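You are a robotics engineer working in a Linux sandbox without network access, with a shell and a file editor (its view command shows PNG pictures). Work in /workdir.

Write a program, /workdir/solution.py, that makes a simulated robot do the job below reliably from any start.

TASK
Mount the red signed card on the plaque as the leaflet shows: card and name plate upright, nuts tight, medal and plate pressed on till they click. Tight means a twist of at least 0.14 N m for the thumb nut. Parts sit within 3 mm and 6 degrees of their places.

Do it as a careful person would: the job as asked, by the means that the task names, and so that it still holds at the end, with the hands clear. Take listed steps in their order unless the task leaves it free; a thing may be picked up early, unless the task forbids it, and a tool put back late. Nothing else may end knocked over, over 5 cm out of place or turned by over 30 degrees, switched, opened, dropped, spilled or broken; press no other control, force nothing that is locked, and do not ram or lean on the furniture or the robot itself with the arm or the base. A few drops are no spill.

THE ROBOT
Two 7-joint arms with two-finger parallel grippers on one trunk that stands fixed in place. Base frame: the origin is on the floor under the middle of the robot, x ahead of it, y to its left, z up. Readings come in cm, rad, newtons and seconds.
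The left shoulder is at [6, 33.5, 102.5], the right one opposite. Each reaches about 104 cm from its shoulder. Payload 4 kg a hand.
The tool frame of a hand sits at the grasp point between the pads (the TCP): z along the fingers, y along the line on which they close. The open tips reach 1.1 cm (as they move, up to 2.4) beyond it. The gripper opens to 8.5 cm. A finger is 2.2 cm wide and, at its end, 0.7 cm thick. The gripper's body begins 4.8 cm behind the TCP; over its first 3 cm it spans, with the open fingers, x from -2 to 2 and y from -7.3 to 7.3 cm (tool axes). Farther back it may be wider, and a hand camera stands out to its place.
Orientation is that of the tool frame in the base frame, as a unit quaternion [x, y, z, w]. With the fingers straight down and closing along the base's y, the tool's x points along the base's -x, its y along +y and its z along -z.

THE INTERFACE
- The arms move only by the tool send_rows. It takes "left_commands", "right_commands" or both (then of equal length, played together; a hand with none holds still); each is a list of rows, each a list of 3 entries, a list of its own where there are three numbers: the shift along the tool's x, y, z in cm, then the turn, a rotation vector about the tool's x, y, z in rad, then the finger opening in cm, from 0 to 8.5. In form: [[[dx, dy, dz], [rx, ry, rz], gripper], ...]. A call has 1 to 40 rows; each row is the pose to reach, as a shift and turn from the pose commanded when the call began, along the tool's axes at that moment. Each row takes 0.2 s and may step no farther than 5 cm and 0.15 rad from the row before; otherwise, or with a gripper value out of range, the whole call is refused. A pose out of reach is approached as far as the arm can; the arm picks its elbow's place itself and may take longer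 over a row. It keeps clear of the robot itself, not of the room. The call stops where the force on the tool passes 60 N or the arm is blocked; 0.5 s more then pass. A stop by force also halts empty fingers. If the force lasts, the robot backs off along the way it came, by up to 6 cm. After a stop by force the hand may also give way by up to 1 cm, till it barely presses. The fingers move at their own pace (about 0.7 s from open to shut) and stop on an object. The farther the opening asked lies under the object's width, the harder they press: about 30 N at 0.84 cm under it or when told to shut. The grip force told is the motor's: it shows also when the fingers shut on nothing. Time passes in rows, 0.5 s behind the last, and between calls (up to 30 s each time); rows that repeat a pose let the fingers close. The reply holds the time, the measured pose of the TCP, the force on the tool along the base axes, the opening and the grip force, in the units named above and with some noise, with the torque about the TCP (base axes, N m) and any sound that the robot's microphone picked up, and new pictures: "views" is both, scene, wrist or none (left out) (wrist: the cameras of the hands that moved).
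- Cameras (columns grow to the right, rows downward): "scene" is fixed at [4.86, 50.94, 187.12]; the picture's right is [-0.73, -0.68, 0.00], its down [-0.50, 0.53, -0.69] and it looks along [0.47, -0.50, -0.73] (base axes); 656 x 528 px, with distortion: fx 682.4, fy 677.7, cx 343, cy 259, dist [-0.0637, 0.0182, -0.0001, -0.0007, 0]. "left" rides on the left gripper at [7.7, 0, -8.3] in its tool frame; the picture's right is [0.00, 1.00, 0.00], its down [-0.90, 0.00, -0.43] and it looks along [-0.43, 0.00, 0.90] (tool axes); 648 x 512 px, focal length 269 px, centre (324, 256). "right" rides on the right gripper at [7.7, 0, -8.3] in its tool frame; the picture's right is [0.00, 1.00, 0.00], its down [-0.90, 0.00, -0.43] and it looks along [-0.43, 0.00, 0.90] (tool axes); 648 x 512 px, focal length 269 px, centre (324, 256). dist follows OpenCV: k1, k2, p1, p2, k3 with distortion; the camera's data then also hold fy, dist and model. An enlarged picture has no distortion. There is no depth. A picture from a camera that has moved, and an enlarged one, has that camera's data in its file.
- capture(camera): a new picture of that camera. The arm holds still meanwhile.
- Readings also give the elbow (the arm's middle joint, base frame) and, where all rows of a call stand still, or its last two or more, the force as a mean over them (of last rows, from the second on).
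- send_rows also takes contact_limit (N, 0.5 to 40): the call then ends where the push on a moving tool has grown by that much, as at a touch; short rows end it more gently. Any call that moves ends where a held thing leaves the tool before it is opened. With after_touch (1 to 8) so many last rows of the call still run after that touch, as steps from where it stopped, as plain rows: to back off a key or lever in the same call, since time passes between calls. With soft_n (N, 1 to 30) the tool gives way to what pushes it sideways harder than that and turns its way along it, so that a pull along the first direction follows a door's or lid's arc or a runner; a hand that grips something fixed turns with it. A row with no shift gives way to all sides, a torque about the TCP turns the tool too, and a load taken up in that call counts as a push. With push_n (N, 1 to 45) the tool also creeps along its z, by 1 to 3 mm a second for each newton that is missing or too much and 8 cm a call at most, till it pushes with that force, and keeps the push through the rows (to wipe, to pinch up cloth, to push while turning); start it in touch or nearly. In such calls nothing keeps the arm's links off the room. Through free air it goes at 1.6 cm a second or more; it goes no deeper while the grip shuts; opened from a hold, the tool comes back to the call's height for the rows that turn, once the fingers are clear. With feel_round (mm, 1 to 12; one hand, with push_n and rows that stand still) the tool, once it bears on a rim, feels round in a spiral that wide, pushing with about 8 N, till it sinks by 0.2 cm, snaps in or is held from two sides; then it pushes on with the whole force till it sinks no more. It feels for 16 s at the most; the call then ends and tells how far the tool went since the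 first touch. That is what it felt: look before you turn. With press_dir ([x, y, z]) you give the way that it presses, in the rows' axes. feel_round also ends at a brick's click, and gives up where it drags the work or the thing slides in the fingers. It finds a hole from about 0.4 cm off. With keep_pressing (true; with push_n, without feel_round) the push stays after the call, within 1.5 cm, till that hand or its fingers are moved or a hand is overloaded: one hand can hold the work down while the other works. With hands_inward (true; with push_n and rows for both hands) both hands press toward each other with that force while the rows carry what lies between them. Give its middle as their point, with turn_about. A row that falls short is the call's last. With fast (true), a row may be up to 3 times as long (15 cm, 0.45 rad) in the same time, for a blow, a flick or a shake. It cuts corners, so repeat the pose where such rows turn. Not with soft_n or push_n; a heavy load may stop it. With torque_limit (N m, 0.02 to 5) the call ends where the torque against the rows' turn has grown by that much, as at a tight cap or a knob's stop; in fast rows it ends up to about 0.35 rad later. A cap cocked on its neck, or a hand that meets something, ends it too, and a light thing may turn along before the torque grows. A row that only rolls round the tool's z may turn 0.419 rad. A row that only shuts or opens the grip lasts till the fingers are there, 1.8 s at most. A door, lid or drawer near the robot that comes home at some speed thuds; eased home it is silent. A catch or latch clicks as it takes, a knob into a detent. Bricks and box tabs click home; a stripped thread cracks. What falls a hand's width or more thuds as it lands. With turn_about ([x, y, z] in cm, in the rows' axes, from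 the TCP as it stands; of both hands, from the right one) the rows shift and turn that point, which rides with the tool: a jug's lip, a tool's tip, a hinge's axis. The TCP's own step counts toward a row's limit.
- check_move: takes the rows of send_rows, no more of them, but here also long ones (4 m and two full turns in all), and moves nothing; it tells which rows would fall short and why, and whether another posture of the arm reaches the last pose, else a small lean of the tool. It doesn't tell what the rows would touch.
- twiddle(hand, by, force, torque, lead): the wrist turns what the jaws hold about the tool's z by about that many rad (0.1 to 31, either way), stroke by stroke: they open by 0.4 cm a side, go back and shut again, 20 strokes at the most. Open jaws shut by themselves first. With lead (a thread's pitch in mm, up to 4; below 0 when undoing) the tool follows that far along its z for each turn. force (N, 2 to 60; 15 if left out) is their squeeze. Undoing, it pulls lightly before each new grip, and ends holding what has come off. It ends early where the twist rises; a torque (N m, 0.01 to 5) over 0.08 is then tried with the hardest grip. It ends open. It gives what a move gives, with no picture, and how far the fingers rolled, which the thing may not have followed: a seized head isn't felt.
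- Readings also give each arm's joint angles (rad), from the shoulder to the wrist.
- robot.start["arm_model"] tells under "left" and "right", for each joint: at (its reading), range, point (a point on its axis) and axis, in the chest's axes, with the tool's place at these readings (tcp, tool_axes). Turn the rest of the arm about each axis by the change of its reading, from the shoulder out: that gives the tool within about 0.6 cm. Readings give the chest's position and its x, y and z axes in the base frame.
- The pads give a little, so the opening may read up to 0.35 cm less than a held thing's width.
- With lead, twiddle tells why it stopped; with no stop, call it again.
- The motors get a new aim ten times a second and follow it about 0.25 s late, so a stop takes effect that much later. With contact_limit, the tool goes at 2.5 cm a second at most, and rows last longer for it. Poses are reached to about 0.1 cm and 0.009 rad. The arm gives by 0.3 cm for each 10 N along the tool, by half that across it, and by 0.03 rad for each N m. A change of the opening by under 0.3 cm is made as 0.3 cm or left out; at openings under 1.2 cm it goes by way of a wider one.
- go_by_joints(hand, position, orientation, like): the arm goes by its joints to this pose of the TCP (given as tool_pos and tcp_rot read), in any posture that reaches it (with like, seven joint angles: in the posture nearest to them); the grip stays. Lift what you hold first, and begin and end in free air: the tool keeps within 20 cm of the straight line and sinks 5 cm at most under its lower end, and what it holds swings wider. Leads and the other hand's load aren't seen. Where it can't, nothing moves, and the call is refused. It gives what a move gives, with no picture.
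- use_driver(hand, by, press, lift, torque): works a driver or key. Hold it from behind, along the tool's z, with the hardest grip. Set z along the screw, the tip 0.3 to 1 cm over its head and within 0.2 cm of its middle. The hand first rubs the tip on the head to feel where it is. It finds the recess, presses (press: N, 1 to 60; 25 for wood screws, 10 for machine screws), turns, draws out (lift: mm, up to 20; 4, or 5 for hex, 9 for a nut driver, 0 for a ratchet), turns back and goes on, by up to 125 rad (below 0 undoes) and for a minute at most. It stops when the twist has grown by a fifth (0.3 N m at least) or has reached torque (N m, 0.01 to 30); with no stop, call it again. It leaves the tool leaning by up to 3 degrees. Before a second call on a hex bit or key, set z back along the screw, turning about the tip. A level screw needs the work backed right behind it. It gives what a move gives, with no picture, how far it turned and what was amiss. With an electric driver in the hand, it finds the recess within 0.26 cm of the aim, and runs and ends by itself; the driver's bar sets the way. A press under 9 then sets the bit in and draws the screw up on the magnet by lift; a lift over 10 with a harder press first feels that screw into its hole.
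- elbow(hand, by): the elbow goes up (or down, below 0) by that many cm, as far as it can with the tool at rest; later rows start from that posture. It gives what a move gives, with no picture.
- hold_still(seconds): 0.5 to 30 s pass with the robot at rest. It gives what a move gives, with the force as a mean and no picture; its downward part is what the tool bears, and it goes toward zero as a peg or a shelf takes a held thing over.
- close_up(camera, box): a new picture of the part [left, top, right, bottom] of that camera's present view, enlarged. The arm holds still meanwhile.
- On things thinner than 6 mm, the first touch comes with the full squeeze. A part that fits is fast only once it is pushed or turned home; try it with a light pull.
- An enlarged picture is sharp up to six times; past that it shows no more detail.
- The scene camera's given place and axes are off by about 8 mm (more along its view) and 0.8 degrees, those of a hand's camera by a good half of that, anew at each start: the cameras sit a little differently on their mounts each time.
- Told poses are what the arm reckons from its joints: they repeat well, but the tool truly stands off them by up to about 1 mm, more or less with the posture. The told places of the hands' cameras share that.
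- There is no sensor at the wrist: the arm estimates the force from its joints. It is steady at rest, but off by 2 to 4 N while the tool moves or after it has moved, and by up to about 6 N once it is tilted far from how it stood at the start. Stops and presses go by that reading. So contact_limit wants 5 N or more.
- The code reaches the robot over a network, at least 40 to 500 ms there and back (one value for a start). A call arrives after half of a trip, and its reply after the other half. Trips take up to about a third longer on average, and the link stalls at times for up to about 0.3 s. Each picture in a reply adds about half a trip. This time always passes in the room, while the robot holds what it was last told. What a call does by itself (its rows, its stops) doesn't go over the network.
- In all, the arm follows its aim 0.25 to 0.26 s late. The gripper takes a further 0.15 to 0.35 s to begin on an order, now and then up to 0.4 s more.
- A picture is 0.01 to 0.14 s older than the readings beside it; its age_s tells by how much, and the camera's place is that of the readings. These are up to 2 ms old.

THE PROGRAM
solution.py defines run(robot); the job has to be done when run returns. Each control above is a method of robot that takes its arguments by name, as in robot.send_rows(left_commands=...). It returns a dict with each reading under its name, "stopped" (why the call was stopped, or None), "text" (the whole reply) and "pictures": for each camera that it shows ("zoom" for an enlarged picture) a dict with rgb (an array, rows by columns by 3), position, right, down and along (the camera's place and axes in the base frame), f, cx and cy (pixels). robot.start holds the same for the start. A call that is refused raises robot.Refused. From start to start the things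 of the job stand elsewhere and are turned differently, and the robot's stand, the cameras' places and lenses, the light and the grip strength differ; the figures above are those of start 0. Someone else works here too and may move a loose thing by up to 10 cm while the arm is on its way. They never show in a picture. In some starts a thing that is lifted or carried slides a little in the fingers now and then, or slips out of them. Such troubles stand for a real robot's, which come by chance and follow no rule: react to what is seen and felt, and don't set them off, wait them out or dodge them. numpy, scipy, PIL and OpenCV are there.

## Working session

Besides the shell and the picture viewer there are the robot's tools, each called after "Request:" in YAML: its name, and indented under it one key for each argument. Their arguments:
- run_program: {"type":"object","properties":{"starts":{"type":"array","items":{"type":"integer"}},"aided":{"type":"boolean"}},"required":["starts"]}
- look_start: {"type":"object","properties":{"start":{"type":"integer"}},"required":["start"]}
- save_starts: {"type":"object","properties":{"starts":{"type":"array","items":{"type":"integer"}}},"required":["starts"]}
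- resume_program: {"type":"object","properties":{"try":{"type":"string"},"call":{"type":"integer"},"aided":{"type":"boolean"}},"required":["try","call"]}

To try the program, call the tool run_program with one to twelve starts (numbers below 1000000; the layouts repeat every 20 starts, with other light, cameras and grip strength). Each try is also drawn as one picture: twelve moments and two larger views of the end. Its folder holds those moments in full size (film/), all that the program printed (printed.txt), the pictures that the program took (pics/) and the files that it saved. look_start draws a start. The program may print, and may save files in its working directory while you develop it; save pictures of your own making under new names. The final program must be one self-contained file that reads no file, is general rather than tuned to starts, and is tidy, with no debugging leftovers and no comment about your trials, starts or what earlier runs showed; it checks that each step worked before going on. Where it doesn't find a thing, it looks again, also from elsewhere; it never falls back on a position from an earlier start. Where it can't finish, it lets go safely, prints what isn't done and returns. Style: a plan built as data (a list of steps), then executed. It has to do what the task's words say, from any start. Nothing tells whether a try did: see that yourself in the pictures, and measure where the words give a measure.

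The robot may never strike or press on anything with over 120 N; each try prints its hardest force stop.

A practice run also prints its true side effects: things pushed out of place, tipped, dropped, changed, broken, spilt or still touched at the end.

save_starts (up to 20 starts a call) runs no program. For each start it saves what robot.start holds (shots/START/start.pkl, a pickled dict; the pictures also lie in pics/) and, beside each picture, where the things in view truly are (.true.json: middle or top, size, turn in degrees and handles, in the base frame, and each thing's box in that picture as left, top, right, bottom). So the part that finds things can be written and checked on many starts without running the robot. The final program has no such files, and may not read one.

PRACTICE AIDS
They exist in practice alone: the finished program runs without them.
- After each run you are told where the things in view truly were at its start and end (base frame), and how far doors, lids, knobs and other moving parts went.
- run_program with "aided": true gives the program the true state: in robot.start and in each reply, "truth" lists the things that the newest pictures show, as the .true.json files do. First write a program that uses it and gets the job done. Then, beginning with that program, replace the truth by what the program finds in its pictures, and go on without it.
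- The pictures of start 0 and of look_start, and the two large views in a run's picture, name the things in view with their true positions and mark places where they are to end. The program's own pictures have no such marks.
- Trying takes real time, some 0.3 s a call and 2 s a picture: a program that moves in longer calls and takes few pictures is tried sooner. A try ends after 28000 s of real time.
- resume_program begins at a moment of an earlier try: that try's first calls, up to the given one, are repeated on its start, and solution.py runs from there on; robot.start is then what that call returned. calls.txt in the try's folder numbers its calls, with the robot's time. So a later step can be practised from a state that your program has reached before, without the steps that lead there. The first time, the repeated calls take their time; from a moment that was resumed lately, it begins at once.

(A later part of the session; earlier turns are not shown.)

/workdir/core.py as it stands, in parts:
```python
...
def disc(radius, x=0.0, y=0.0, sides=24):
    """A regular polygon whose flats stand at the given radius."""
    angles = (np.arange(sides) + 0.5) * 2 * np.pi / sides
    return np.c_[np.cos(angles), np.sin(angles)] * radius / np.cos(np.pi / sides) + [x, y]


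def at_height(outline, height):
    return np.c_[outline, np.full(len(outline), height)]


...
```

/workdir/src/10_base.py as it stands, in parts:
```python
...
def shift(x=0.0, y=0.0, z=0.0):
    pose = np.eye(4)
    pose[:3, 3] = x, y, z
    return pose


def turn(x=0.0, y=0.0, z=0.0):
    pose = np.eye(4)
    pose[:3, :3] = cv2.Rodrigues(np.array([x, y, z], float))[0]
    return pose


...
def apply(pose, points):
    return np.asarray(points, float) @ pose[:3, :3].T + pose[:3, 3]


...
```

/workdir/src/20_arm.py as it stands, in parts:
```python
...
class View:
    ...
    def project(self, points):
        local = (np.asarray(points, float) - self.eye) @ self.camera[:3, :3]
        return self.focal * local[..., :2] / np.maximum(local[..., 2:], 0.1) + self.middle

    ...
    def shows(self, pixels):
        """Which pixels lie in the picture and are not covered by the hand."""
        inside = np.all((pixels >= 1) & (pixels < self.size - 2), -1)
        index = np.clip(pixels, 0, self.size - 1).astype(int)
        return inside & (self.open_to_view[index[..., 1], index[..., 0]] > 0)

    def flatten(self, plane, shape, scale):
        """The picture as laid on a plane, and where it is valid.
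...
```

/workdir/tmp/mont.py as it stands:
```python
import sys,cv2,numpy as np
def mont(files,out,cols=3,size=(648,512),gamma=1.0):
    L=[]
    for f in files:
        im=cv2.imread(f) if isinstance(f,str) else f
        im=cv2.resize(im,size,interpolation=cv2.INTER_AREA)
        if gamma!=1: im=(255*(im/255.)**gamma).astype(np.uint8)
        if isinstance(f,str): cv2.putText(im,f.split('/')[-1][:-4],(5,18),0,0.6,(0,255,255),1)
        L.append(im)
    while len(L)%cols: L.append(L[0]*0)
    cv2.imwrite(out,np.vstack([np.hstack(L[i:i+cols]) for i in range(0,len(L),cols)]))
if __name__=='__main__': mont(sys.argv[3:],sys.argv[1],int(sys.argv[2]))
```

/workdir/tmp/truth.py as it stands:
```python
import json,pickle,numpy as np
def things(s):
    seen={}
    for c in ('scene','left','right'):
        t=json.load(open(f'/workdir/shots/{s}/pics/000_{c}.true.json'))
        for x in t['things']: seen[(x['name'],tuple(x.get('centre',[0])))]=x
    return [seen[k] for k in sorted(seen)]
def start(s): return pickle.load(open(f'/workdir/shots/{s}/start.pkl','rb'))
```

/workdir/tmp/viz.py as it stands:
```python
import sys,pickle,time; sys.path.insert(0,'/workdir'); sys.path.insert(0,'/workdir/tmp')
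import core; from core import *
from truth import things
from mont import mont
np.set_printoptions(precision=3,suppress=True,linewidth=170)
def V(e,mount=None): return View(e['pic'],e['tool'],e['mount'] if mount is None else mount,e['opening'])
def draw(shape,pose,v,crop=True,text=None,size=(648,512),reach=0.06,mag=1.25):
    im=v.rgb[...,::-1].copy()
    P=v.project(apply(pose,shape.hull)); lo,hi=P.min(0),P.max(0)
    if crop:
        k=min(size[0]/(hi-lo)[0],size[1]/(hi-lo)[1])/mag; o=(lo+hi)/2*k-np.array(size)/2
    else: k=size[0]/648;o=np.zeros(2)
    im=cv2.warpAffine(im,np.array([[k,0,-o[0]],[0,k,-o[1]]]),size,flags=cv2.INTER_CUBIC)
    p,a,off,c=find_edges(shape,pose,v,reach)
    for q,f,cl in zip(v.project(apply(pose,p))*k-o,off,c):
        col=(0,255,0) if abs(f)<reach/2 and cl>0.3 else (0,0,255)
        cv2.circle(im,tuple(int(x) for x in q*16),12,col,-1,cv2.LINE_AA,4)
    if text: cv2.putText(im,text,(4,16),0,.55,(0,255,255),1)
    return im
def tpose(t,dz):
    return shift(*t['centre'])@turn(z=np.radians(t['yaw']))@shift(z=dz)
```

Request:
run_program:
  starts: [40,41,42,43,44,45,46,47,48,49,50,51]
  aided: true

```text
start 40: the program ran to its end; ended at 156 s after 123 calls; force stops 0; side effects: none; picture: runs/011_start40/film.png
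truly, at the start (base frame, cm): walnut plaque middle [56.6, -8.1, 95.3], turned -89.0 degrees; card bed middle [56.5, 9.8, 95.6], turned -90.0 degrees; signed card middle [56.0, -34.5, 95.1], turned -89.0 degrees; acrylic cover middle [56.5, 20.2, 95.3], turned -90.0 degrees; thumb nut middle [43.5, 26.7, 93.7], turned -90.0 degrees; thumb nut middle [43.6, 8.2, 93.8], turned -44.0 degrees; thumb nut middle [44.1, 0.7, 93.7], turned -173.0 degrees; football medal middle [43.4, -23.2, 94.6], turned -150.0 degrees; name plate middle [47.0, -45.1, 93.7], turned 6.0 degrees; signed card middle [55.7, -24.1, 95.1], turned -89.0 degrees; parts rest middle [51.9, -29.4, 94.0], turned -89.0 degrees; third cabinet shallow drawer middle [56.3, -5.7, 81.3], slid to 0.0 (shut 0.0, open 32.0); card plaque leaflet middle [76.2, -3.6, 106.3], turned -90.0 degrees; parts rest middle [54.1, 15.0, 94.0], turned -90.0 degrees
truly, at the end (base frame, cm): walnut plaque middle [56.6, -8.1, 95.3], turned -89.0 degrees; card bed middle [56.5, 9.8, 95.6], turned -90.0 degrees; signed card middle [56.0, -34.5, 95.1], turned -89.0 degrees; acrylic cover middle [56.5, 20.2, 95.3], turned -90.0 degrees; thumb nut middle [43.5, 26.7, 93.7], turned -90.0 degrees; football medal middle [43.4, -23.2, 94.6], turned -150.0 degrees; name plate middle [47.0, -45.1, 93.7], turned 6.0 degrees; parts rest middle [51.9, -29.4, 94.0], turned -89.0 degrees; signed card middle [55.7, -24.1, 95.1], turned -89.0 degrees; parts rest middle [54.1, 15.0, 94.0], turned -90.0 degrees
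truly, parts that move: third cabinet shallow drawer slides from 0 (shut) to 320 (open) mm: 0 at the start, 0 to 0 on the way, 0 at the end; third cabinet tool drawer slides from 0 (shut) to 320 (open) mm: 0 at the start, 0 to 0 on the way, 0 at the end; third cabinet lowest drawer slides from 0 (shut) to 320 (open) mm: 0 at the start, 0 to 0 on the way, 0 at the end; second cabinet shallow drawer slides from 0 (shut) to 320 (open) mm: 0 at the start, 0 to 0 on the way, 0 at the end; second cabinet tool drawer slides from 0 (shut) to 320 (open) mm: 0 at the start, 0 to 0 on the way, 0 at the end; second cabinet lowest drawer slides from 0 (shut) to 320 (open) mm: 0 at the start, 0 to 0 on the way, 0 at the end
elbow left -0.483 -0.305
elbow left -0.749 -0.349
elbow right 0.71 0.518
real 162 clock 155.6

start 41: the program ran to its end; ended at 194 s after 134 calls; force stops 0; side effects: none; picture: runs/011_start41/film.png
truly, at the start (base frame, cm): walnut plaque middle [39.6, -13.8, 95.3], turned -97.0 degrees; card bed middle [41.5, 4.8, 95.6], turned -90.0 degrees; signed card middle [41.9, -40.7, 95.1], turned -90.0 degrees; acrylic cover middle [41.5, 15.2, 95.3], turned -90.0 degrees; thumb nut middle [28.8, 17.1, 93.9], turned -145.0 degrees; thumb nut middle [31.6, -0.9, 93.9], turned 92.0 degrees; thumb nut middle [31.6, 7.5, 94.5], turned -90.0 degrees; thumb nut middle [28.0, 11.7, 93.7], turned 121.0 degrees; football medal middle [32.0, -30.3, 94.8], turned -90.0 degrees; name plate middle [40.7, -49.3, 93.7], turned 30.0 degrees; card plaque leaflet middle [60.7, -4.7, 106.3], turned -91.0 degrees; parts rest middle [39.1, 10.0, 94.0], turned -90.0 degrees; parts rest middle [37.8, -35.5, 94.0], turned -90.0 degrees; signed card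 middle [41.8, -30.3, 95.1], turned -90.0 degrees; third cabinet shallow drawer middle [41.3, -10.7, 81.3], slid to 0.0 (shut 0.0, open 32.0); light tent plug middle [71.8, -45.0, 106.0], turned -90.0 degrees
truly, at the end (base frame, cm): walnut plaque middle [39.6, -13.8, 95.3], turned -97.0 degrees; card bed middle [41.5, 4.8, 95.6], turned -90.0 degrees; signed card middle [41.9, -40.7, 95.1], turned -90.0 degrees; acrylic cover middle [41.5, 15.2, 95.3], turned -90.0 degrees; thumb nut middle [28.8, 17.1, 93.9], turned -145.0 degrees; thumb nut middle [31.6, -0.9, 93.9], turned 92.0 degrees; thumb nut middle [31.6, 7.5, 94.5], turned -90.0 degrees; thumb nut middle [28.0, 11.7, 93.7], turned 121.0 degrees; football medal middle [32.0, -30.3, 94.8], turned -90.0 degrees; name plate middle [40.7, -49.3, 93.7], turned 30.0 degrees; signed card middle [41.8, -30.3, 95.1], turned -90.0 degrees; parts rest middle [37.8, -35.5, 94.0], turned -90.0 degrees; parts rest middle [39.1, 10.0, 94.0], turned -90.0 degrees; card plaque leaflet middle [60.7, -4.7, 106.3], turned -91.0 degrees; third cabinet shallow drawer middle [41.3, -10.7, 81.3], slid to 0.0 (shut 0.0, open 32.0)
truly, parts that move: third cabinet shallow drawer slides from 0 (shut) to 320 (open) mm: 0 at the start, 0 to 0 on the way, 0 at the end; third cabinet tool drawer slides from 0 (shut) to 320 (open) mm: 0 at the start, 0 to 0 on the way, 0 at the end; second cabinet shallow drawer slides from 0 (shut) to 320 (open) mm: 0 at the start, 0 to 0 on the way, 0 at the end; second cabinet tool drawer slides from 0 (shut) to 320 (open) mm: 0 at the start, 0 to 0 on the way, 0 at the end
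elbow left -0.468 -0.468
elbow left -0.887 -0.719
elbow left -0.518 -0.518
elbow left -0.702 -0.702
elbow left -0.637 -0.637
elbow left -0.824 -0.824
elbow left -0.674 -0.674
elbow left -0.744 -0.745
elbow left -0.656 -0.445
elbow left -0.649 -0.648
elbow left -0.494 -0.494
elbow left -0.557 -0.557
elbow right 0.579 0.579
real 189 clock 193.6

start 42: the program ran to its end; ended at 158 s after 124 calls; force stops 0; side effects: none; picture: runs/011_start42/film.png
truly, at the start (base frame, cm): walnut plaque middle [49.7, -8.6, 95.3], turned -99.0 degrees; card bed middle [51.5, 9.8, 95.6], turned -90.0 degrees; signed card middle [51.3, -38.5, 95.1], turned -95.0 degrees; acrylic cover middle [51.5, 20.2, 95.3], turned -90.0 degrees; thumb nut middle [41.8, 26.8, 94.0], turned 0.0 degrees; thumb nut middle [38.2, 16.6, 93.7], turned 119.0 degrees; thumb nut middle [38.2, 25.2, 93.7], turned -2.0 degrees; thumb nut middle [38.5, 8.5, 94.0], turned -90.0 degrees; football medal middle [41.0, -33.8, 94.6], turned 65.0 degrees; name plate middle [39.1, -44.3, 93.7], turned -22.0 degrees; signed card middle [52.2, -28.1, 95.1], turned -95.0 degrees; parts rest middle [47.8, -33.0, 94.0], turned -95.0 degrees; parts rest middle [49.1, 15.0, 94.0], turned -90.0 degrees; card plaque leaflet middle [70.9, 4.8, 106.3], turned -90.0 degrees; third cabinet shallow drawer middle [51.3, -5.7, 81.3], slid to 0.0 (shut 0.0, open 32.0)
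truly, at the end (base frame, cm): walnut plaque middle [49.7, -8.6, 95.3], turned -99.0 degrees; card bed middle [51.5, 9.8, 95.6], turned -90.0 degrees; signed card middle [51.3, -38.5, 95.1], turned -95.0 degrees; acrylic cover middle [51.5, 20.2, 95.3], turned -90.0 degrees; thumb nut middle [41.8, 26.8, 94.0], turned 0.0 degrees; thumb nut middle [38.2, 16.6, 93.7], turned 119.0 degrees; thumb nut middle [38.2, 25.2, 93.7], turned -2.0 degrees; thumb nut middle [38.5, 8.5, 94.0], turned -90.0 degrees; football medal middle [41.0, -33.8, 94.6], turned 65.0 degrees; name plate middle [39.1, -44.3, 93.7], turned -22.0 degrees; parts rest middle [47.8, -33.0, 94.0], turned -95.0 degrees; signed card middle [52.2, -28.1, 95.1], turned -95.0 degrees; parts rest middle [49.1, 15.0, 94.0], turned -90.0 degrees
truly, parts that move: third cabinet shallow drawer slides from 0 (shut) to 320 (open) mm: 0 at the start, 0 to 0 on the way, 0 at the end; third cabinet tool drawer slides from 0 (shut) to 320 (open) mm: 0 at the start, 0 to 0 on the way, 0 at the end; second cabinet shallow drawer slides from 0 (shut) to 320 (open) mm: 0 at the start, 0 to 0 on the way, 0 at the end; second cabinet tool drawer slides from 0 (shut) to 320 (open) mm: 0 at the start, 0 to 0 on the way, 0 at the end
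elbow left -0.595 -0.382
elbow left -0.545 -0.543
elbow right 0.485 0.485
elbow right 0.508 0.504
real 163 clock 158.0

start 43: the program ran to its end; ended at 164 s after 125 calls; force stops 0; side effects: none; picture: runs/011_start43/film.png
truly, at the start (base frame, cm): walnut plaque middle [58.9, -14.7, 95.3], turned -174.0 degrees; card bed middle [61.4, 1.3, 95.6], turned -94.0 degrees; signed card middle [61.7, -45.2, 95.1], turned -87.0 degrees; acrylic cover middle [62.1, 11.7, 95.3], turned -94.0 degrees; thumb nut middle [56.2, 22.5, 93.7], turned 7.0 degrees; thumb nut middle [48.8, 14.8, 94.0], turned 96.0 degrees; thumb nut middle [51.7, 4.7, 94.5], turned -94.0 degrees; thumb nut middle [46.0, -1.0, 93.7], turned 107.0 degrees; football medal middle [49.2, -33.1, 94.5], turned -141.0 degrees; name plate middle [49.5, -40.3, 94.5], turned 102.0 degrees; parts rest middle [59.3, 6.7, 94.0], turned -94.0 degrees; signed card middle [61.2, -34.8, 95.1], turned -87.0 degrees; parts rest middle [57.5, -40.2, 94.0], turned -87.0 degrees; card plaque leaflet middle [81.0, -9.0, 106.3], turned -90.0 degrees; third cabinet shallow drawer middle [61.3, -10.7, 81.3], slid to 0.0 (shut 0.0, open 32.0)
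truly, at the end (base frame, cm): walnut plaque middle [58.9, -14.7, 95.3], turned -174.0 degrees; card bed middle [61.4, 1.3, 95.6], turned -94.0 degrees; signed card middle [61.7, -45.2, 95.1], turned -87.0 degrees; acrylic cover middle [62.1, 11.7, 95.3], turned -94.0 degrees; thumb nut middle [56.2, 22.5, 93.7], turned 7.0 degrees; thumb nut middle [48.8, 14.8, 94.0], turned 96.0 degrees; thumb nut middle [51.7, 4.7, 94.5], turned -94.0 degrees; thumb nut middle [46.0, -1.0, 93.7], turned 107.0 degrees; football medal middle [49.2, -33.1, 94.5], turned -141.0 degrees; name plate middle [49.5, -40.3, 94.5], turned 102.0 degrees; parts rest middle [57.5, -40.2, 94.0], turned -87.0 degrees; signed card middle [61.2, -34.8, 95.1], turned -87.0 degrees
truly, parts that move: third cabinet shallow drawer slides from 0 (shut) to 320 (open) mm: 0 at the start, 0 to 0 on the way, 0 at the end; third cabinet tool drawer slides from 0 (shut) to 320 (open) mm: 0 at the start, 0 to 0 on the way, 0 at the end; second cabinet shallow drawer slides from 0 (shut) to 320 (open) mm: 0 at the start, 0 to 0 on the way, 0 at the end; second cabinet tool drawer slides from 0 (shut) to 320 (open) mm: 0 at the start, 0 to 0 on the way, 0 at the end
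elbow right -0.454 -0.454
elbow right -0.499 -0.499
elbow right -0.511 -0.513
elbow right -0.473 -0.471
real 170 clock 163.4

start 44: the program ran to its end; ended at 173 s after 126 calls; force stops 0; side effects: none; picture: runs/011_start44/film.png
truly, at the start (base frame, cm): walnut plaque middle [43.8, 5.6, 95.3], turned -86.0 degrees; card bed middle [46.5, 24.8, 95.6], turned -90.0 degrees; signed card middle [47.9, -21.1, 95.1], turned -91.0 degrees; acrylic cover middle [46.5, 35.2, 95.3], turned -90.0 degrees; thumb nut middle [46.9, 41.9, 93.7], turned -8.0 degrees; thumb nut middle [35.8, 18.3, 93.7], turned -81.0 degrees; thumb nut middle [33.1, 25.2, 93.7], turned 167.0 degrees; thumb nut middle [33.1, 41.3, 93.7], turned 83.0 degrees; football medal middle [38.1, -29.1, 93.7], turned 2.0 degrees; name plate middle [38.3, -16.1, 94.5], turned -21.0 degrees; signed card middle [48.0, -10.7, 95.1], turned -91.0 degrees; parts rest middle [44.0, -15.8, 94.0], turned -91.0 degrees; parts rest middle [44.1, 30.0, 94.0], turned -90.0 degrees; card plaque leaflet middle [66.2, 12.2, 106.3], turned -89.0 degrees; third cabinet shallow drawer middle [46.3, 9.3, 81.3], slid to 0.0 (shut 0.0, open 32.0); third cabinet tool drawer middle [46.1, 9.3, 72.9], slid to 0.0 (shut 0.0, open 32.0)
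truly, at the end (base frame, cm): walnut plaque middle [43.8, 5.6, 95.3], turned -86.0 degrees; card bed middle [46.5, 24.8, 95.6], turned -90.0 degrees; signed card middle [47.9, -21.1, 95.1], turned -91.0 degrees; acrylic cover middle [46.5, 35.2, 95.3], turned -90.0 degrees; thumb nut middle [46.9, 41.9, 93.7], turned -8.0 degrees; thumb nut middle [35.8, 18.3, 93.7], turned -81.0 degrees; thumb nut middle [33.1, 25.2, 93.7], turned 167.0 degrees; thumb nut middle [33.1, 41.3, 93.7], turned 83.0 degrees; football medal middle [38.1, -29.1, 93.7], turned 2.0 degrees; name plate middle [38.3, -16.1, 94.5], turned -21.0 degrees; parts rest middle [44.1, 30.0, 94.0], turned -90.0 degrees; parts rest middle [44.0, -15.8, 94.0], turned -91.0 degrees; signed card middle [48.0, -10.7, 95.1], turned -91.0 degrees; card plaque leaflet middle [66.2, 12.2, 106.3], turned -89.0 degrees; light tent cord middle [68.0, -35.0, 94.6]
truly, parts that move: third cabinet shallow drawer slides from 0 (shut) to 320 (open) mm: 0 at the start, 0 to 0 on the way, 0 at the end; third cabinet tool drawer slides from 0 (shut) to 320 (open) mm: 0 at the start, 0 to 0 on the way, 0 at the end; second cabinet shallow drawer slides from 0 (shut) to 320 (open) mm: 0 at the start, 0 to 0 on the way, 0 at the end; second cabinet tool drawer slides from 0 (shut) to 320 (open) mm: 0 at the start, 0 to 0 on the way, 0 at the end
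elbow left -0.583 -0.583
elbow left -0.511 -0.511
elbow left -0.696 -0.696
elbow left -0.731 -0.731
elbow right 0.475 0.475
real 180 clock 173.3

start 45: the program ran to its end; ended at 173 s after 126 calls; force stops 0; side effects: none; picture: runs/011_start45/film.png
truly, at the start (base frame, cm): walnut plaque middle [44.8, 7.1, 95.3], turned -89.0 degrees; card bed middle [46.5, 24.8, 95.6], turned -90.0 degrees; signed card middle [47.1, -22.6, 95.1], turned -87.0 degrees; acrylic cover middle [46.5, 35.2, 95.3], turned -90.0 degrees; thumb nut middle [35.8, 38.7, 94.5], turned 74.0 degrees; thumb nut middle [46.1, 41.7, 93.7], turned -109.0 degrees; thumb nut middle [33.7, 26.6, 93.8], turned -28.0 degrees; thumb nut middle [36.6, 22.5, 94.5], turned -90.0 degrees; football medal middle [57.1, -22.2, 93.7], turned 173.0 degrees; name plate middle [33.7, -20.0, 94.5], turned -166.0 degrees; signed card middle [46.5, -12.2, 95.1], turned -87.0 degrees; parts rest middle [42.8, -17.6, 94.0], turned -87.0 degrees; parts rest middle [44.1, 30.0, 94.0], turned -90.0 degrees; card plaque leaflet middle [66.1, 9.8, 106.3], turned -89.0 degrees; third cabinet shallow drawer middle [46.3, 9.3, 81.3], slid to 0.0 (shut 0.0, open 32.0); light tent plug middle [76.8, -25.0, 106.0], turned -90.0 degrees
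truly, at the end (base frame, cm): walnut plaque middle [44.8, 7.1, 95.3], turned -89.0 degrees; card bed middle [46.5, 24.8, 95.6], turned -90.0 degrees; signed card middle [47.1, -22.6, 95.1], turned -87.0 degrees; acrylic cover middle [46.5, 35.2, 95.3], turned -90.0 degrees; thumb nut middle [35.8, 38.7, 94.5], turned 74.0 degrees; thumb nut middle [46.1, 41.7, 93.7], turned -109.0 degrees; thumb nut middle [33.7, 26.6, 93.8], turned -28.0 degrees; thumb nut middle [36.6, 22.5, 94.5], turned -90.0 degrees; football medal middle [57.1, -22.2, 93.7], turned 173.0 degrees; name plate middle [33.7, -20.0, 94.5], turned -166.0 degrees; parts rest middle [44.1, 30.0, 94.0], turned -90.0 degrees; parts rest middle [42.8, -17.6, 94.0], turned -87.0 degrees; signed card middle [46.5, -12.2, 95.1], turned -87.0 degrees; light tent cord middle [68.0, -35.0, 94.6]
truly, parts that move: third cabinet shallow drawer slides from 0 (shut) to 320 (open) mm: 0 at the start, 0 to 0 on the way, 0 at the end; third cabinet tool drawer slides from 0 (shut) to 320 (open) mm: 0 at the start, 0 to 0 on the way, 0 at the end; second cabinet shallow drawer slides from 0 (shut) to 320 (open) mm: 0 at the start, 0 to 0 on the way, 0 at the end; second cabinet tool drawer slides from 0 (shut) to 320 (open) mm: 0 at the start, 0 to 0 on the way, 0 at the end
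elbow left -0.585 -0.583
elbow left -0.518 -0.518
elbow left -0.691 -0.691
elbow left -0.501 -0.501
elbow left -0.759 -0.759
elbow left -0.471 -0.471
elbow right -0.522 -0.522
real 186 clock 172.8

start 46: the program ran to its end; ended at 172 s after 126 calls; force stops 0; side effects: none; picture: runs/011_start46/film.png
truly, at the start (base frame, cm): walnut plaque middle [44.1, -3.7, 95.3], turned -91.0 degrees; card bed middle [47.0, 17.1, 95.6], turned -89.0 degrees; signed card middle [49.1, -30.1, 95.1], turned -90.0 degrees; acrylic cover middle [46.7, 27.5, 95.3], turned -89.0 degrees; thumb nut middle [33.3, 29.3, 93.7], turned -80.0 degrees; thumb nut middle [36.9, 24.5, 94.5], turned -89.0 degrees; thumb nut middle [37.0, 19.5, 94.5], turned -89.0 degrees; thumb nut middle [37.1, 14.5, 94.5], turned -89.0 degrees; football medal middle [52.9, -37.6, 93.7], turned -115.0 degrees; name plate middle [43.7, -39.5, 93.7], turned -82.0 degrees; parts rest middle [45.1, -24.9, 94.0], turned -90.0 degrees; signed card middle [49.1, -19.7, 95.1], turned -90.0 degrees; parts rest middle [44.4, 22.2, 94.0], turned -89.0 degrees; card plaque leaflet middle [67.0, 3.3, 106.3], turned -90.0 degrees; third cabinet shallow drawer middle [46.3, -0.7, 81.3], slid to 0.0 (shut 0.0, open 32.0); light tent plug middle [76.8, -35.0, 106.0], turned -90.0 degrees
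truly, at the end (base frame, cm): walnut plaque middle [44.1, -3.7, 95.3], turned -91.0 degrees; card bed middle [47.0, 17.1, 95.6], turned -89.0 degrees; signed card middle [49.1, -30.1, 95.1], turned -90.0 degrees; acrylic cover middle [46.7, 27.5, 95.3], turned -89.0 degrees; thumb nut middle [33.3, 29.3, 93.7], turned -80.0 degrees; thumb nut middle [36.9, 24.5, 94.5], turned -89.0 degrees; thumb nut middle [37.0, 19.5, 94.5], turned -89.0 degrees; thumb nut middle [37.1, 14.5, 94.5], turned -89.0 degrees; name plate middle [43.7, -39.5, 93.7], turned -82.0 degrees; parts rest middle [45.1, -24.9, 94.0], turned -90.0 degrees; parts rest middle [44.4, 22.2, 94.0], turned -89.0 degrees; signed card middle [49.1, -19.7, 95.1], turned -90.0 degrees
truly, parts that move: third cabinet shallow drawer slides from 0 (shut) to 320 (open) mm: 0 at the start, 0 to 0 on the way, 0 at the end; third cabinet tool drawer slides from 0 (shut) to 320 (open) mm: 0 at the start, 0 to 0 on the way, 0 at the end; second cabinet shallow drawer slides from 0 (shut) to 320 (open) mm: 0 at the start, 0 to 0 on the way, 0 at the end; second cabinet tool drawer slides from 0 (shut) to 320 (open) mm: 0 at the start, 0 to 0 on the way, 0 at the end
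elbow left -0.737 -0.461
elbow left -0.567 -0.567
elbow left -0.59 -0.59
elbow left -0.553 -0.368
elbow left -0.475 -0.471
elbow left -0.532 -0.532
elbow left -0.469 -0.469
elbow right 0.464 0.463
real 171 clock 171.8

start 47: the program ran to its end; ended at 190 s after 125 calls; force stops 0; side effects: none; picture: runs/011_start47/film.png
truly, at the start (base frame, cm): walnut plaque middle [50.4, 6.9, 95.3], turned -92.0 degrees; card bed middle [51.5, 24.8, 95.6], turned -90.0 degrees; signed card middle [53.1, -25.5, 95.1], turned -89.0 degrees; acrylic cover middle [51.5, 35.2, 95.3], turned -90.0 degrees; thumb nut middle [39.2, 41.6, 93.7], turned 171.0 degrees; thumb nut middle [56.4, 41.9, 93.7], turned 164.0 degrees; thumb nut middle [41.6, 27.5, 94.5], turned -90.0 degrees; thumb nut middle [42.3, 20.5, 94.5], turned 74.0 degrees; football medal middle [39.2, -31.9, 93.8], turned -135.0 degrees; name plate middle [38.7, -23.5, 94.3], turned 6.0 degrees; parts rest middle [49.1, 30.0, 94.0], turned -90.0 degrees; signed card middle [52.9, -15.1, 95.1], turned -89.0 degrees; parts rest middle [49.0, -20.4, 94.0], turned -89.0 degrees; card plaque leaflet middle [70.6, 9.8, 106.3], turned -89.0 degrees; third cabinet shallow drawer middle [51.3, 9.3, 81.3], slid to 0.0 (shut 0.0, open 32.0); third cabinet tool drawer middle [51.1, 9.3, 72.9], slid to 0.0 (shut 0.0, open 32.0)
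truly, at the end (base frame, cm): walnut plaque middle [50.4, 6.9, 95.3], turned -92.0 degrees; card bed middle [51.5, 24.8, 95.6], turned -90.0 degrees; signed card middle [53.1, -25.5, 95.1], turned -89.0 degrees; acrylic cover middle [51.5, 35.2, 95.3], turned -90.0 degrees; thumb nut middle [39.2, 41.6, 93.7], turned 171.0 degrees; thumb nut middle [56.4, 41.9, 93.7], turned 164.0 degrees; thumb nut middle [41.6, 27.5, 94.5], turned -90.0 degrees; thumb nut middle [42.3, 20.5, 94.5], turned 74.0 degrees; football medal middle [39.2, -31.9, 93.8], turned -135.0 degrees; name plate middle [38.7, -23.5, 94.3], turned 6.0 degrees; light tent button middle [29.7, -58.5, 113.0], slid to -0.0 (shut 0.0, open 0.2); parts rest middle [49.1, 30.0, 94.0], turned -90.0 degrees; parts rest middle [49.0, -20.4, 94.0], turned -89.0 degrees; signed card middle [52.9, -15.1, 95.1], turned -89.0 degrees
truly, parts that move: third cabinet shallow drawer slides from 0 (shut) to 320 (open) mm: 0 at the start, 0 to 0 on the way, 0 at the end; third cabinet tool drawer slides from 0 (shut) to 320 (open) mm: 0 at the start, 0 to 0 on the way, 0 at the end; second cabinet shallow drawer slides from 0 (shut) to 320 (open) mm: 0 at the start, 0 to 0 on the way, 0 at the end; second cabinet tool drawer slides from 0 (shut) to 320 (open) mm: 0 at the start, 0 to 0 on the way, 0 at the end; light tent button slides from 0 (shut) to 2 (open) mm: -0 at the start, -0 to -0 on the way, -0 at the end
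elbow left -0.759 -0.641
elbow left -0.529 -0.529
elbow left -0.513 -0.511
elbow left -0.562 -0.562
elbow left -0.473 -0.473
elbow right -0.552 -0.316
real 192 clock 190.1

start 48: the program ran to its end; ended at 190 s after 126 calls; force stops 0; side effects: none; picture: runs/011_start48/film.png
truly, at the start (base frame, cm): walnut plaque middle [40.2, -3.0, 95.3], turned -96.0 degrees; card bed middle [41.7, 14.6, 95.6], turned -89.0 degrees; signed card middle [43.1, -31.2, 95.1], turned -90.0 degrees; acrylic cover middle [41.6, 25.0, 95.3], turned -89.0 degrees; thumb nut middle [41.1, 31.8, 93.7], turned 166.0 degrees; thumb nut middle [31.8, 22.2, 94.5], turned -89.0 degrees; thumb nut middle [28.2, 17.8, 94.0], turned -89.0 degrees; thumb nut middle [31.9, 12.2, 94.5], turned -89.0 degrees; football medal middle [31.1, -39.5, 93.7], turned 61.0 degrees; name plate middle [52.7, -25.1, 93.7], turned 100.0 degrees; parts rest middle [39.3, 19.7, 94.0], turned -89.0 degrees; signed card middle [43.1, -20.8, 95.1], turned -90.0 degrees; parts rest middle [39.1, -26.0, 94.0], turned -90.0 degrees; card plaque leaflet middle [61.0, 0.9, 106.3], turned -90.0 degrees; third cabinet shallow drawer middle [41.3, -0.7, 81.3], slid to 0.0 (shut 0.0, open 32.0); light tent plug middle [71.8, -35.0, 106.0], turned -90.0 degrees
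truly, at the end (base frame, cm): walnut plaque middle [40.2, -3.0, 95.3], turned -96.0 degrees; card bed middle [41.7, 14.6, 95.6], turned -89.0 degrees; signed card middle [43.1, -31.2, 95.1], turned -90.0 degrees; acrylic cover middle [41.6, 25.0, 95.3], turned -89.0 degrees; thumb nut middle [41.1, 31.8, 93.7], turned 166.0 degrees; thumb nut middle [31.8, 22.2, 94.5], turned -89.0 degrees; thumb nut middle [28.2, 17.8, 94.0], turned -89.0 degrees; thumb nut middle [31.9, 12.2, 94.5], turned -89.0 degrees; football medal middle [31.1, -39.5, 93.7], turned 61.0 degrees; name plate middle [52.7, -25.1, 93.7], turned 100.0 degrees; parts rest middle [39.1, -26.0, 94.0], turned -90.0 degrees; signed card middle [43.1, -20.8, 95.1], turned -90.0 degrees; parts rest middle [39.3, 19.7, 94.0], turned -89.0 degrees; light tent cord middle [63.0, -45.0, 94.6]
truly, parts that move: third cabinet shallow drawer slides from 0 (shut) to 320 (open) mm: 0 at the start, 0 to 0 on the way, 0 at the end; third cabinet tool drawer slides from 0 (shut) to 320 (open) mm: 0 at the start, 0 to 0 on the way, 0 at the end; second cabinet shallow drawer slides from 0 (shut) to 320 (open) mm: 0 at the start, 0 to 0 on the way, 0 at the end; second cabinet tool drawer slides from 0 (shut) to 320 (open) mm: 0 at the start, 0 to 0 on the way, 0 at the end
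elbow left -0.482 -0.48
elbow left -0.723 -0.724
elbow left -0.546 -0.546
elbow left -0.916 -0.915
elbow left -0.597 -0.599
elbow left -0.7 -0.435
elbow left 0.468 0.464
real 179 clock 190.2

start 49: the program ran to its end; ended at 152 s after 123 calls; force stops 0; side effects: none; picture: runs/011_start49/film.png
truly, at the start (base frame, cm): walnut plaque middle [48.6, -13.7, 95.3], turned -91.0 degrees; card bed middle [51.5, 4.8, 95.6], turned -90.0 degrees; signed card middle [52.4, -40.8, 95.1], turned -95.0 degrees; acrylic cover middle [51.5, 15.2, 95.3], turned -90.0 degrees; thumb nut middle [42.1, 1.8, 94.5], turned 127.0 degrees; thumb nut middle [40.8, 8.1, 94.5], turned 21.0 degrees; thumb nut middle [55.0, -1.4, 93.7], turned 164.0 degrees; thumb nut middle [58.0, 21.8, 93.7], turned -45.0 degrees; football medal middle [44.3, -50.6, 93.7], turned 0.0 degrees; name plate middle [43.8, -34.2, 94.5], turned -16.0 degrees; parts rest middle [49.1, 10.0, 94.0], turned -90.0 degrees; parts rest middle [48.9, -35.2, 94.0], turned -95.0 degrees; card plaque leaflet middle [71.0, -9.0, 106.3], turned -90.0 degrees; signed card middle [53.4, -30.4, 95.1], turned -95.0 degrees; light tent button middle [29.7, -78.5, 113.0], slid to -0.0 (shut 0.0, open 0.2); third cabinet shallow drawer middle [51.3, -10.7, 81.3], slid to 0.0 (shut 0.0, open 32.0)
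truly, at the end (base frame, cm): walnut plaque middle [48.6, -13.7, 95.3], turned -91.0 degrees; card bed middle [51.5, 4.8, 95.6], turned -90.0 degrees; signed card middle [52.4, -40.8, 95.1], turned -95.0 degrees; acrylic cover middle [51.5, 15.2, 95.3], turned -90.0 degrees; thumb nut middle [42.1, 1.8, 94.5], turned 127.0 degrees; thumb nut middle [40.8, 8.1, 94.5], turned 21.0 degrees; thumb nut middle [55.0, -1.4, 93.7], turned 164.0 degrees; thumb nut middle [58.0, 21.8, 93.7], turned -45.0 degrees; football medal middle [44.3, -50.6, 93.7], turned 0.0 degrees; name plate middle [43.8, -34.2, 94.5], turned -16.0 degrees; parts rest middle [48.9, -35.2, 94.0], turned -95.0 degrees; signed card middle [53.4, -30.4, 95.1], turned -95.0 degrees; parts rest middle [49.1, 10.0, 94.0], turned -90.0 degrees
truly, parts that move: light tent button slides from 0 (shut) to 2 (open) mm: -0 at the start, -0 to -0 on the way, -0 at the end; third cabinet shallow drawer slides from 0 (shut) to 320 (open) mm: 0 at the start, 0 to 0 on the way, 0 at the end; third cabinet tool drawer slides from 0 (shut) to 320 (open) mm: 0 at the start, 0 to 0 on the way, 0 at the end; second cabinet shallow drawer slides from 0 (shut) to 320 (open) mm: 0 at the start, 0 to 0 on the way, 0 at the end; second cabinet tool drawer slides from 0 (shut) to 320 (open) mm: 0 at the start, 0 to 0 on the way, 0 at the end
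elbow left -0.52 -0.368
elbow left -0.819 -0.403
elbow right 0.534 0.534
elbow right 0.483 0.483
real 159 clock 151.6

start 50: the program ran to its end; ended at 150 s after 120 calls; force stops 0; side effects: none; picture: runs/011_start50/film.png
truly, at the start (base frame, cm): walnut plaque middle [55.3, 6.0, 95.3], turned 95.0 degrees; card bed middle [56.4, 23.6, 95.6], turned -86.0 degrees; signed card middle [56.7, -23.1, 95.1], turned -88.0 degrees; acrylic cover middle [55.7, 33.9, 95.3], turned -86.0 degrees; thumb nut middle [63.6, 41.7, 93.7], turned -75.0 degrees; thumb nut middle [42.6, 31.4, 94.0], turned -75.0 degrees; thumb nut middle [46.3, 25.6, 94.5], turned -86.0 degrees; thumb nut middle [46.6, 20.6, 94.5], turned -86.0 degrees; football medal middle [66.6, -20.9, 93.7], turned -35.0 degrees; name plate middle [58.6, -30.7, 93.7], turned -140.0 degrees; parts rest middle [53.6, 28.6, 94.0], turned -86.0 degrees; signed card middle [56.4, -12.7, 95.1], turned -88.0 degrees; parts rest middle [52.5, -18.0, 94.0], turned -88.0 degrees; card plaque leaflet middle [76.0, 11.0, 106.3], turned -90.0 degrees; third cabinet shallow drawer middle [56.3, 9.3, 81.3], slid to 0.0 (shut 0.0, open 32.0)
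truly, at the end (base frame, cm): walnut plaque middle [55.3, 6.0, 95.3], turned 95.0 degrees; card bed middle [56.4, 23.6, 95.6], turned -86.0 degrees; signed card middle [56.7, -23.1, 95.1], turned -88.0 degrees; acrylic cover middle [55.7, 33.9, 95.3], turned -86.0 degrees; thumb nut middle [63.6, 41.7, 93.7], turned -75.0 degrees; thumb nut middle [42.6, 31.4, 94.0], turned -75.0 degrees; thumb nut middle [46.3, 25.6, 94.5], turned -86.0 degrees; thumb nut middle [46.6, 20.6, 94.5], turned -86.0 degrees; football medal middle [66.6, -20.9, 93.7], turned -35.0 degrees; name plate middle [58.6, -30.7, 93.7], turned -140.0 degrees; parts rest middle [53.6, 28.6, 94.0], turned -86.0 degrees; parts rest middle [52.5, -18.0, 94.0], turned -88.0 degrees; signed card middle [56.4, -12.7, 95.1], turned -88.0 degrees
truly, parts that move: third cabinet shallow drawer slides from 0 (shut) to 320 (open) mm: 0 at the start, 0 to 0 on the way, 0 at the end; third cabinet tool drawer slides from 0 (shut) to 320 (open) mm: 0 at the start, 0 to 0 on the way, 0 at the end; second cabinet shallow drawer slides from 0 (shut) to 320 (open) mm: 0 at the start, 0 to 0 on the way, 0 at the end; second cabinet tool drawer slides from 0 (shut) to 320 (open) mm: 0 at the start, 0 to 0 on the way, 0 at the end
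elbow left -0.846 -0.503
elbow right -0.616 -0.504
real 168 clock 149.7

start 51: the program ran to its end; ended at 162 s after 121 calls; force stops 0; side effects: none; picture: runs/011_start51/film.png
truly, at the start (base frame, cm): walnut plaque middle [45.7, 3.1, 95.3], turned -86.0 degrees; card bed middle [46.5, 19.8, 95.6], turned -90.0 degrees; signed card middle [46.4, -25.7, 95.1], turned -91.0 degrees; acrylic cover middle [46.5, 30.2, 95.3], turned -90.0 degrees; thumb nut middle [33.1, 16.6, 93.7], turned 82.0 degrees; thumb nut middle [34.8, 23.9, 94.5], turned -19.0 degrees; thumb nut middle [38.1, 36.9, 93.7], turned -121.0 degrees; thumb nut middle [57.9, 36.2, 93.7], turned 151.0 degrees; football medal middle [47.2, -34.5, 93.7], turned -77.0 degrees; name plate middle [40.3, -35.3, 93.7], turned 42.0 degrees; parts rest middle [44.1, 25.0, 94.0], turned -90.0 degrees; signed card middle [46.6, -15.3, 95.1], turned -91.0 degrees; parts rest middle [42.5, -20.4, 94.0], turned -91.0 degrees; card plaque leaflet middle [66.0, 6.0, 106.3], turned -90.0 degrees; third cabinet shallow drawer middle [46.3, 4.3, 81.3], slid to 0.0 (shut 0.0, open 32.0); third cabinet tool drawer middle [46.1, 4.3, 72.9], slid to 0.0 (shut 0.0, open 32.0)
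truly, at the end (base frame, cm): walnut plaque middle [45.7, 3.1, 95.3], turned -86.0 degrees; card bed middle [46.5, 19.8, 95.6], turned -90.0 degrees; signed card middle [46.4, -25.7, 95.1], turned -91.0 degrees; acrylic cover middle [46.5, 30.2, 95.3], turned -90.0 degrees; thumb nut middle [33.1, 16.6, 93.7], turned 82.0 degrees; thumb nut middle [34.8, 23.9, 94.5], turned -19.0 degrees; thumb nut middle [38.1, 36.9, 93.7], turned -121.0 degrees; thumb nut middle [57.9, 36.2, 93.7], turned 151.0 degrees; football medal middle [47.2, -34.5, 93.7], turned -77.0 degrees; name plate middle [40.3, -35.3, 93.7], turned 42.0 degrees; parts rest middle [44.1, 25.0, 94.0], turned -90.0 degrees; parts rest middle [42.5, -20.4, 94.0], turned -91.0 degrees; signed card middle [46.6, -15.3, 95.1], turned -91.0 degrees
truly, parts that move: third cabinet shallow drawer slides from 0 (shut) to 320 (open) mm: 0 at the start, 0 to 0 on the way, 0 at the end; third cabinet tool drawer slides from 0 (shut) to 320 (open) mm: 0 at the start, 0 to 0 on the way, 0 at the end; second cabinet shallow drawer slides from 0 (shut) to 320 (open) mm: 0 at the start, 0 to 0 on the way, 0 at the end; second cabinet tool drawer slides from 0 (shut) to 320 (open) mm: 0 at the start, 0 to 0 on the way, 0 at the end
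elbow left -0.562 -0.412
elbow left -0.497 -0.497
real 176 clock 161.8
```

```bash
cd /workdir
cd tmp && cat > c1.py <<'EOF'
from viz import *
import matplotlib; matplotlib.use('Agg')
EOF
python3 -c "import matplotlib" ; cat > c1.py <<'EOF'
from viz import *
rows=[];ims=[]
for s in range(40,52):
    L=pickle.load(open(f'../data/d{s}.pkl','rb')); T=things(s%20)
    vs=[V(e) for e in L if e['tag']=='survey']
    ims.append(vs[0].rgb[...,::-1].copy()); ims.append(vs[2].rgb[...,::-1].copy())
mont(ims,'a.png',6,(324,256))
EOF
python3 c1.py
```

```text
Traceback (most recent call last):
  File "<string>", line 1, in <module>
    import matplotlib
ModuleNotFoundError: No module named 'matplotlib'
```

View /workdir/tmp/a.png

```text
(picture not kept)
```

```bash
cd /workdir
cd tmp && cat > c1.py <<'EOF'
from viz import *
R={}
for s in range(40,52):
    L=pickle.load(open(f'../data/d{s}.pkl','rb')); T=things(s%20)
    for e in L:
        if e['tag']!='survey': continue
        v=V(e); im=cv2.GaussianBlur(v.rgb.astype(np.float32),(0,0),1.2)
        def add(n,P):
            p=v.project(np.atleast_2d(P)); p=p[v.shows(p)].astype(int)
            if len(p): R.setdefault(n,[]).append(np.median(im[p[:,1],p[:,0]],0))
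        for t in T:
            if 'yaw' not in t: continue
            n=t['name']; P=tpose(t,0.5)
            if n=='walnut plaque':
                for x in(-6,0,6): add(n,apply(P,[[x,0,0],[x+.5,.5,0],[x,1,0]]))
                add('table',apply(shift(*t['centre'][:2],93),[[-2,-40,0],[0,-38,0],[2,-36,0]]))
            if n=='card bed': add(n,apply(P,[[0,0,0]]))
            if n=='acrylic cover': add(n,apply(P,[[0,0,0]]))
            if n=='parts rest': add(n,apply(P,[[0,-2,0],[0,0,0],[0,2,0]]))
            if n=='signed card': add('card white',apply(P,[[2.4,-2,0],[2.5,-2.5,0],[-2.5,-2.5,0]])); add('red' if t['centre'][1]<np.mean([u['centre'][1] for u in T if u['name']==n]) else 'blue',apply(P,[[-2,3,0],[0,3.4,0],[-2,2.5,0]]))
            if n=='thumb nut': add(n,apply(P,at_height(disc(.55,sides=8),0)))
            if n=='name plate': add(n,apply(P,at_height(disc(.6,sides=8)*[2,1],0)))
            if n=='football medal': add(n,apply(P,at_height(disc(.95,sides=8),0)))
for n,c in R.items():
    c=np.array(c); l=np.log(c+8); q=lambda x:np.percentile(x,[0,10,50,90,100]).round(2)
    hsv=cv2.cvtColor(c[None].astype(np.float32)/255,cv2.COLOR_RGB2HSV)[0]
    print(f'{n:15s}',len(c),'H',q(hsv[:,0]).round(),'S',q(hsv[:,1]),'V',q(hsv[:,2]))
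EOF
python3 c1.py
```

```text
acrylic cover   27 H [126. 142. 188. 197. 203.] S [0.02 0.05 0.11 0.16 0.19] V [0.39 0.42 0.48 0.55 0.61]
card bed        30 H [ 30.  76. 176. 209. 215.] S [0.03 0.05 0.08 0.13 0.17] V [0.11 0.15 0.18 0.25 0.29]
thumb nut       98 H [33. 38. 43. 46. 53.] S [0.23 0.38 0.6  0.69 0.75] V [0.14 0.47 0.62 0.79 0.91]
walnut plaque   97 H [11. 20. 23. 26. 27.] S [0.24 0.33 0.45 0.52 0.58] V [0.23 0.27 0.35 0.43 0.48]
football medal  21 H [ 39.  44.  82. 112. 129.] S [0.09 0.17 0.27 0.38 0.46] V [0.25 0.26 0.38 0.6  0.69]
name plate      21 H [40. 41. 43. 45. 46.] S [0.43 0.46 0.65 0.72 0.75] V [0.37 0.47 0.67 0.88 0.97]
parts rest      50 H [ 31.  66. 195. 207. 215.] S [0.02 0.03 0.08 0.15 0.17] V [0.26 0.41 0.53 0.64 0.72]
card white      52 H [ 40.  78. 182. 226. 318.] S [0.   0.   0.05 0.1  0.17] V [0.53 0.69 0.88 1.   1.  ]
blue            29 H [  1. 205. 215. 219. 234.] S [0.01 0.25 0.61 0.79 0.8 ] V [0.44 0.48 0.63 0.81 0.86]
red             21 H [  0.   1. 356. 359. 360.] S [0.04 0.38 0.73 0.76 0.78] V [0.36 0.47 0.56 0.65 0.78]
table           19 H [31. 32. 35. 40. 44.] S [0.37 0.45 0.52 0.61 0.64] V [0.33 0.36 0.62 0.79 0.9 ]
```

```bash
cd /workdir/tmp && cat > c2.py <<'EOF'
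from viz import *
def ramp(x,a,b): return np.clip((x-a)/(b-a),0,1)
def classes(im,valid):
    im=cv2.GaussianBlur(im.astype(np.float32),(0,0),1.0)
    H,S,Vv=cv2.split(cv2.cvtColor(im/255,cv2.COLOR_RGB2HSV)); H=(H+60)%360-60
    wood=valid&(H>27)&(H<48)&(S>.4)&(Vv>.3)
    h0,s0,v0=(np.median(x[wood]) for x in(H,S,Vv))
    y=ramp(H-h0,2,7)*ramp(H-h0,24,16)*ramp(S/s0,.4,.7)*ramp(Vv/v0,.45,.7)
    return y,(h0,s0,v0)
ims=[]
for s in range(40,52):
    L=pickle.load(open(f'../data/d{s}.pkl','rb'))
    vs=[V(e) for e in L if e['tag']=='survey']
    for v in (vs[0],vs[2]):
        im,valid=v.flatten(shift(48,v.eye[1],94.5)@turn(z=-np.pi/2)@turn(x=np.pi),(560,480),10)
        y,r=classes(im,valid); print(np.round(r,2),end='')
        o=np.dstack([y*255]*3).astype(np.uint8)|(im[...,::-1]//5); ims.append(o)
mont(ims,'a.png',6,(324,278))
EOF
python3 c2.py
```

```text
[36.84  0.5   0.76][34.13  0.56  0.78][39.71  0.47  0.61][35.89  0.52  0.61][36.7   0.5   0.51][37.    0.49  0.64][36.59  0.5   0.63][33.28  0.55  0.72][35.55  0.55  0.68][34.26  0.58  0.71][35.45  0.53  0.52][36.52  0.5   0.51][35.07  0.5   0.59][34.5   0.52  0.58][36.87  0.52  0.56][37.04  0.52  0.59][38.4   0.52  0.53][36.12  0.56  0.51][36.38  0.48  0.76][33.98  0.54  0.72][33.88  0.55  0.67][33.9   0.59  0.6 ][33.16  0.54  0.6 ][33.96  0.56  0.55]
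```

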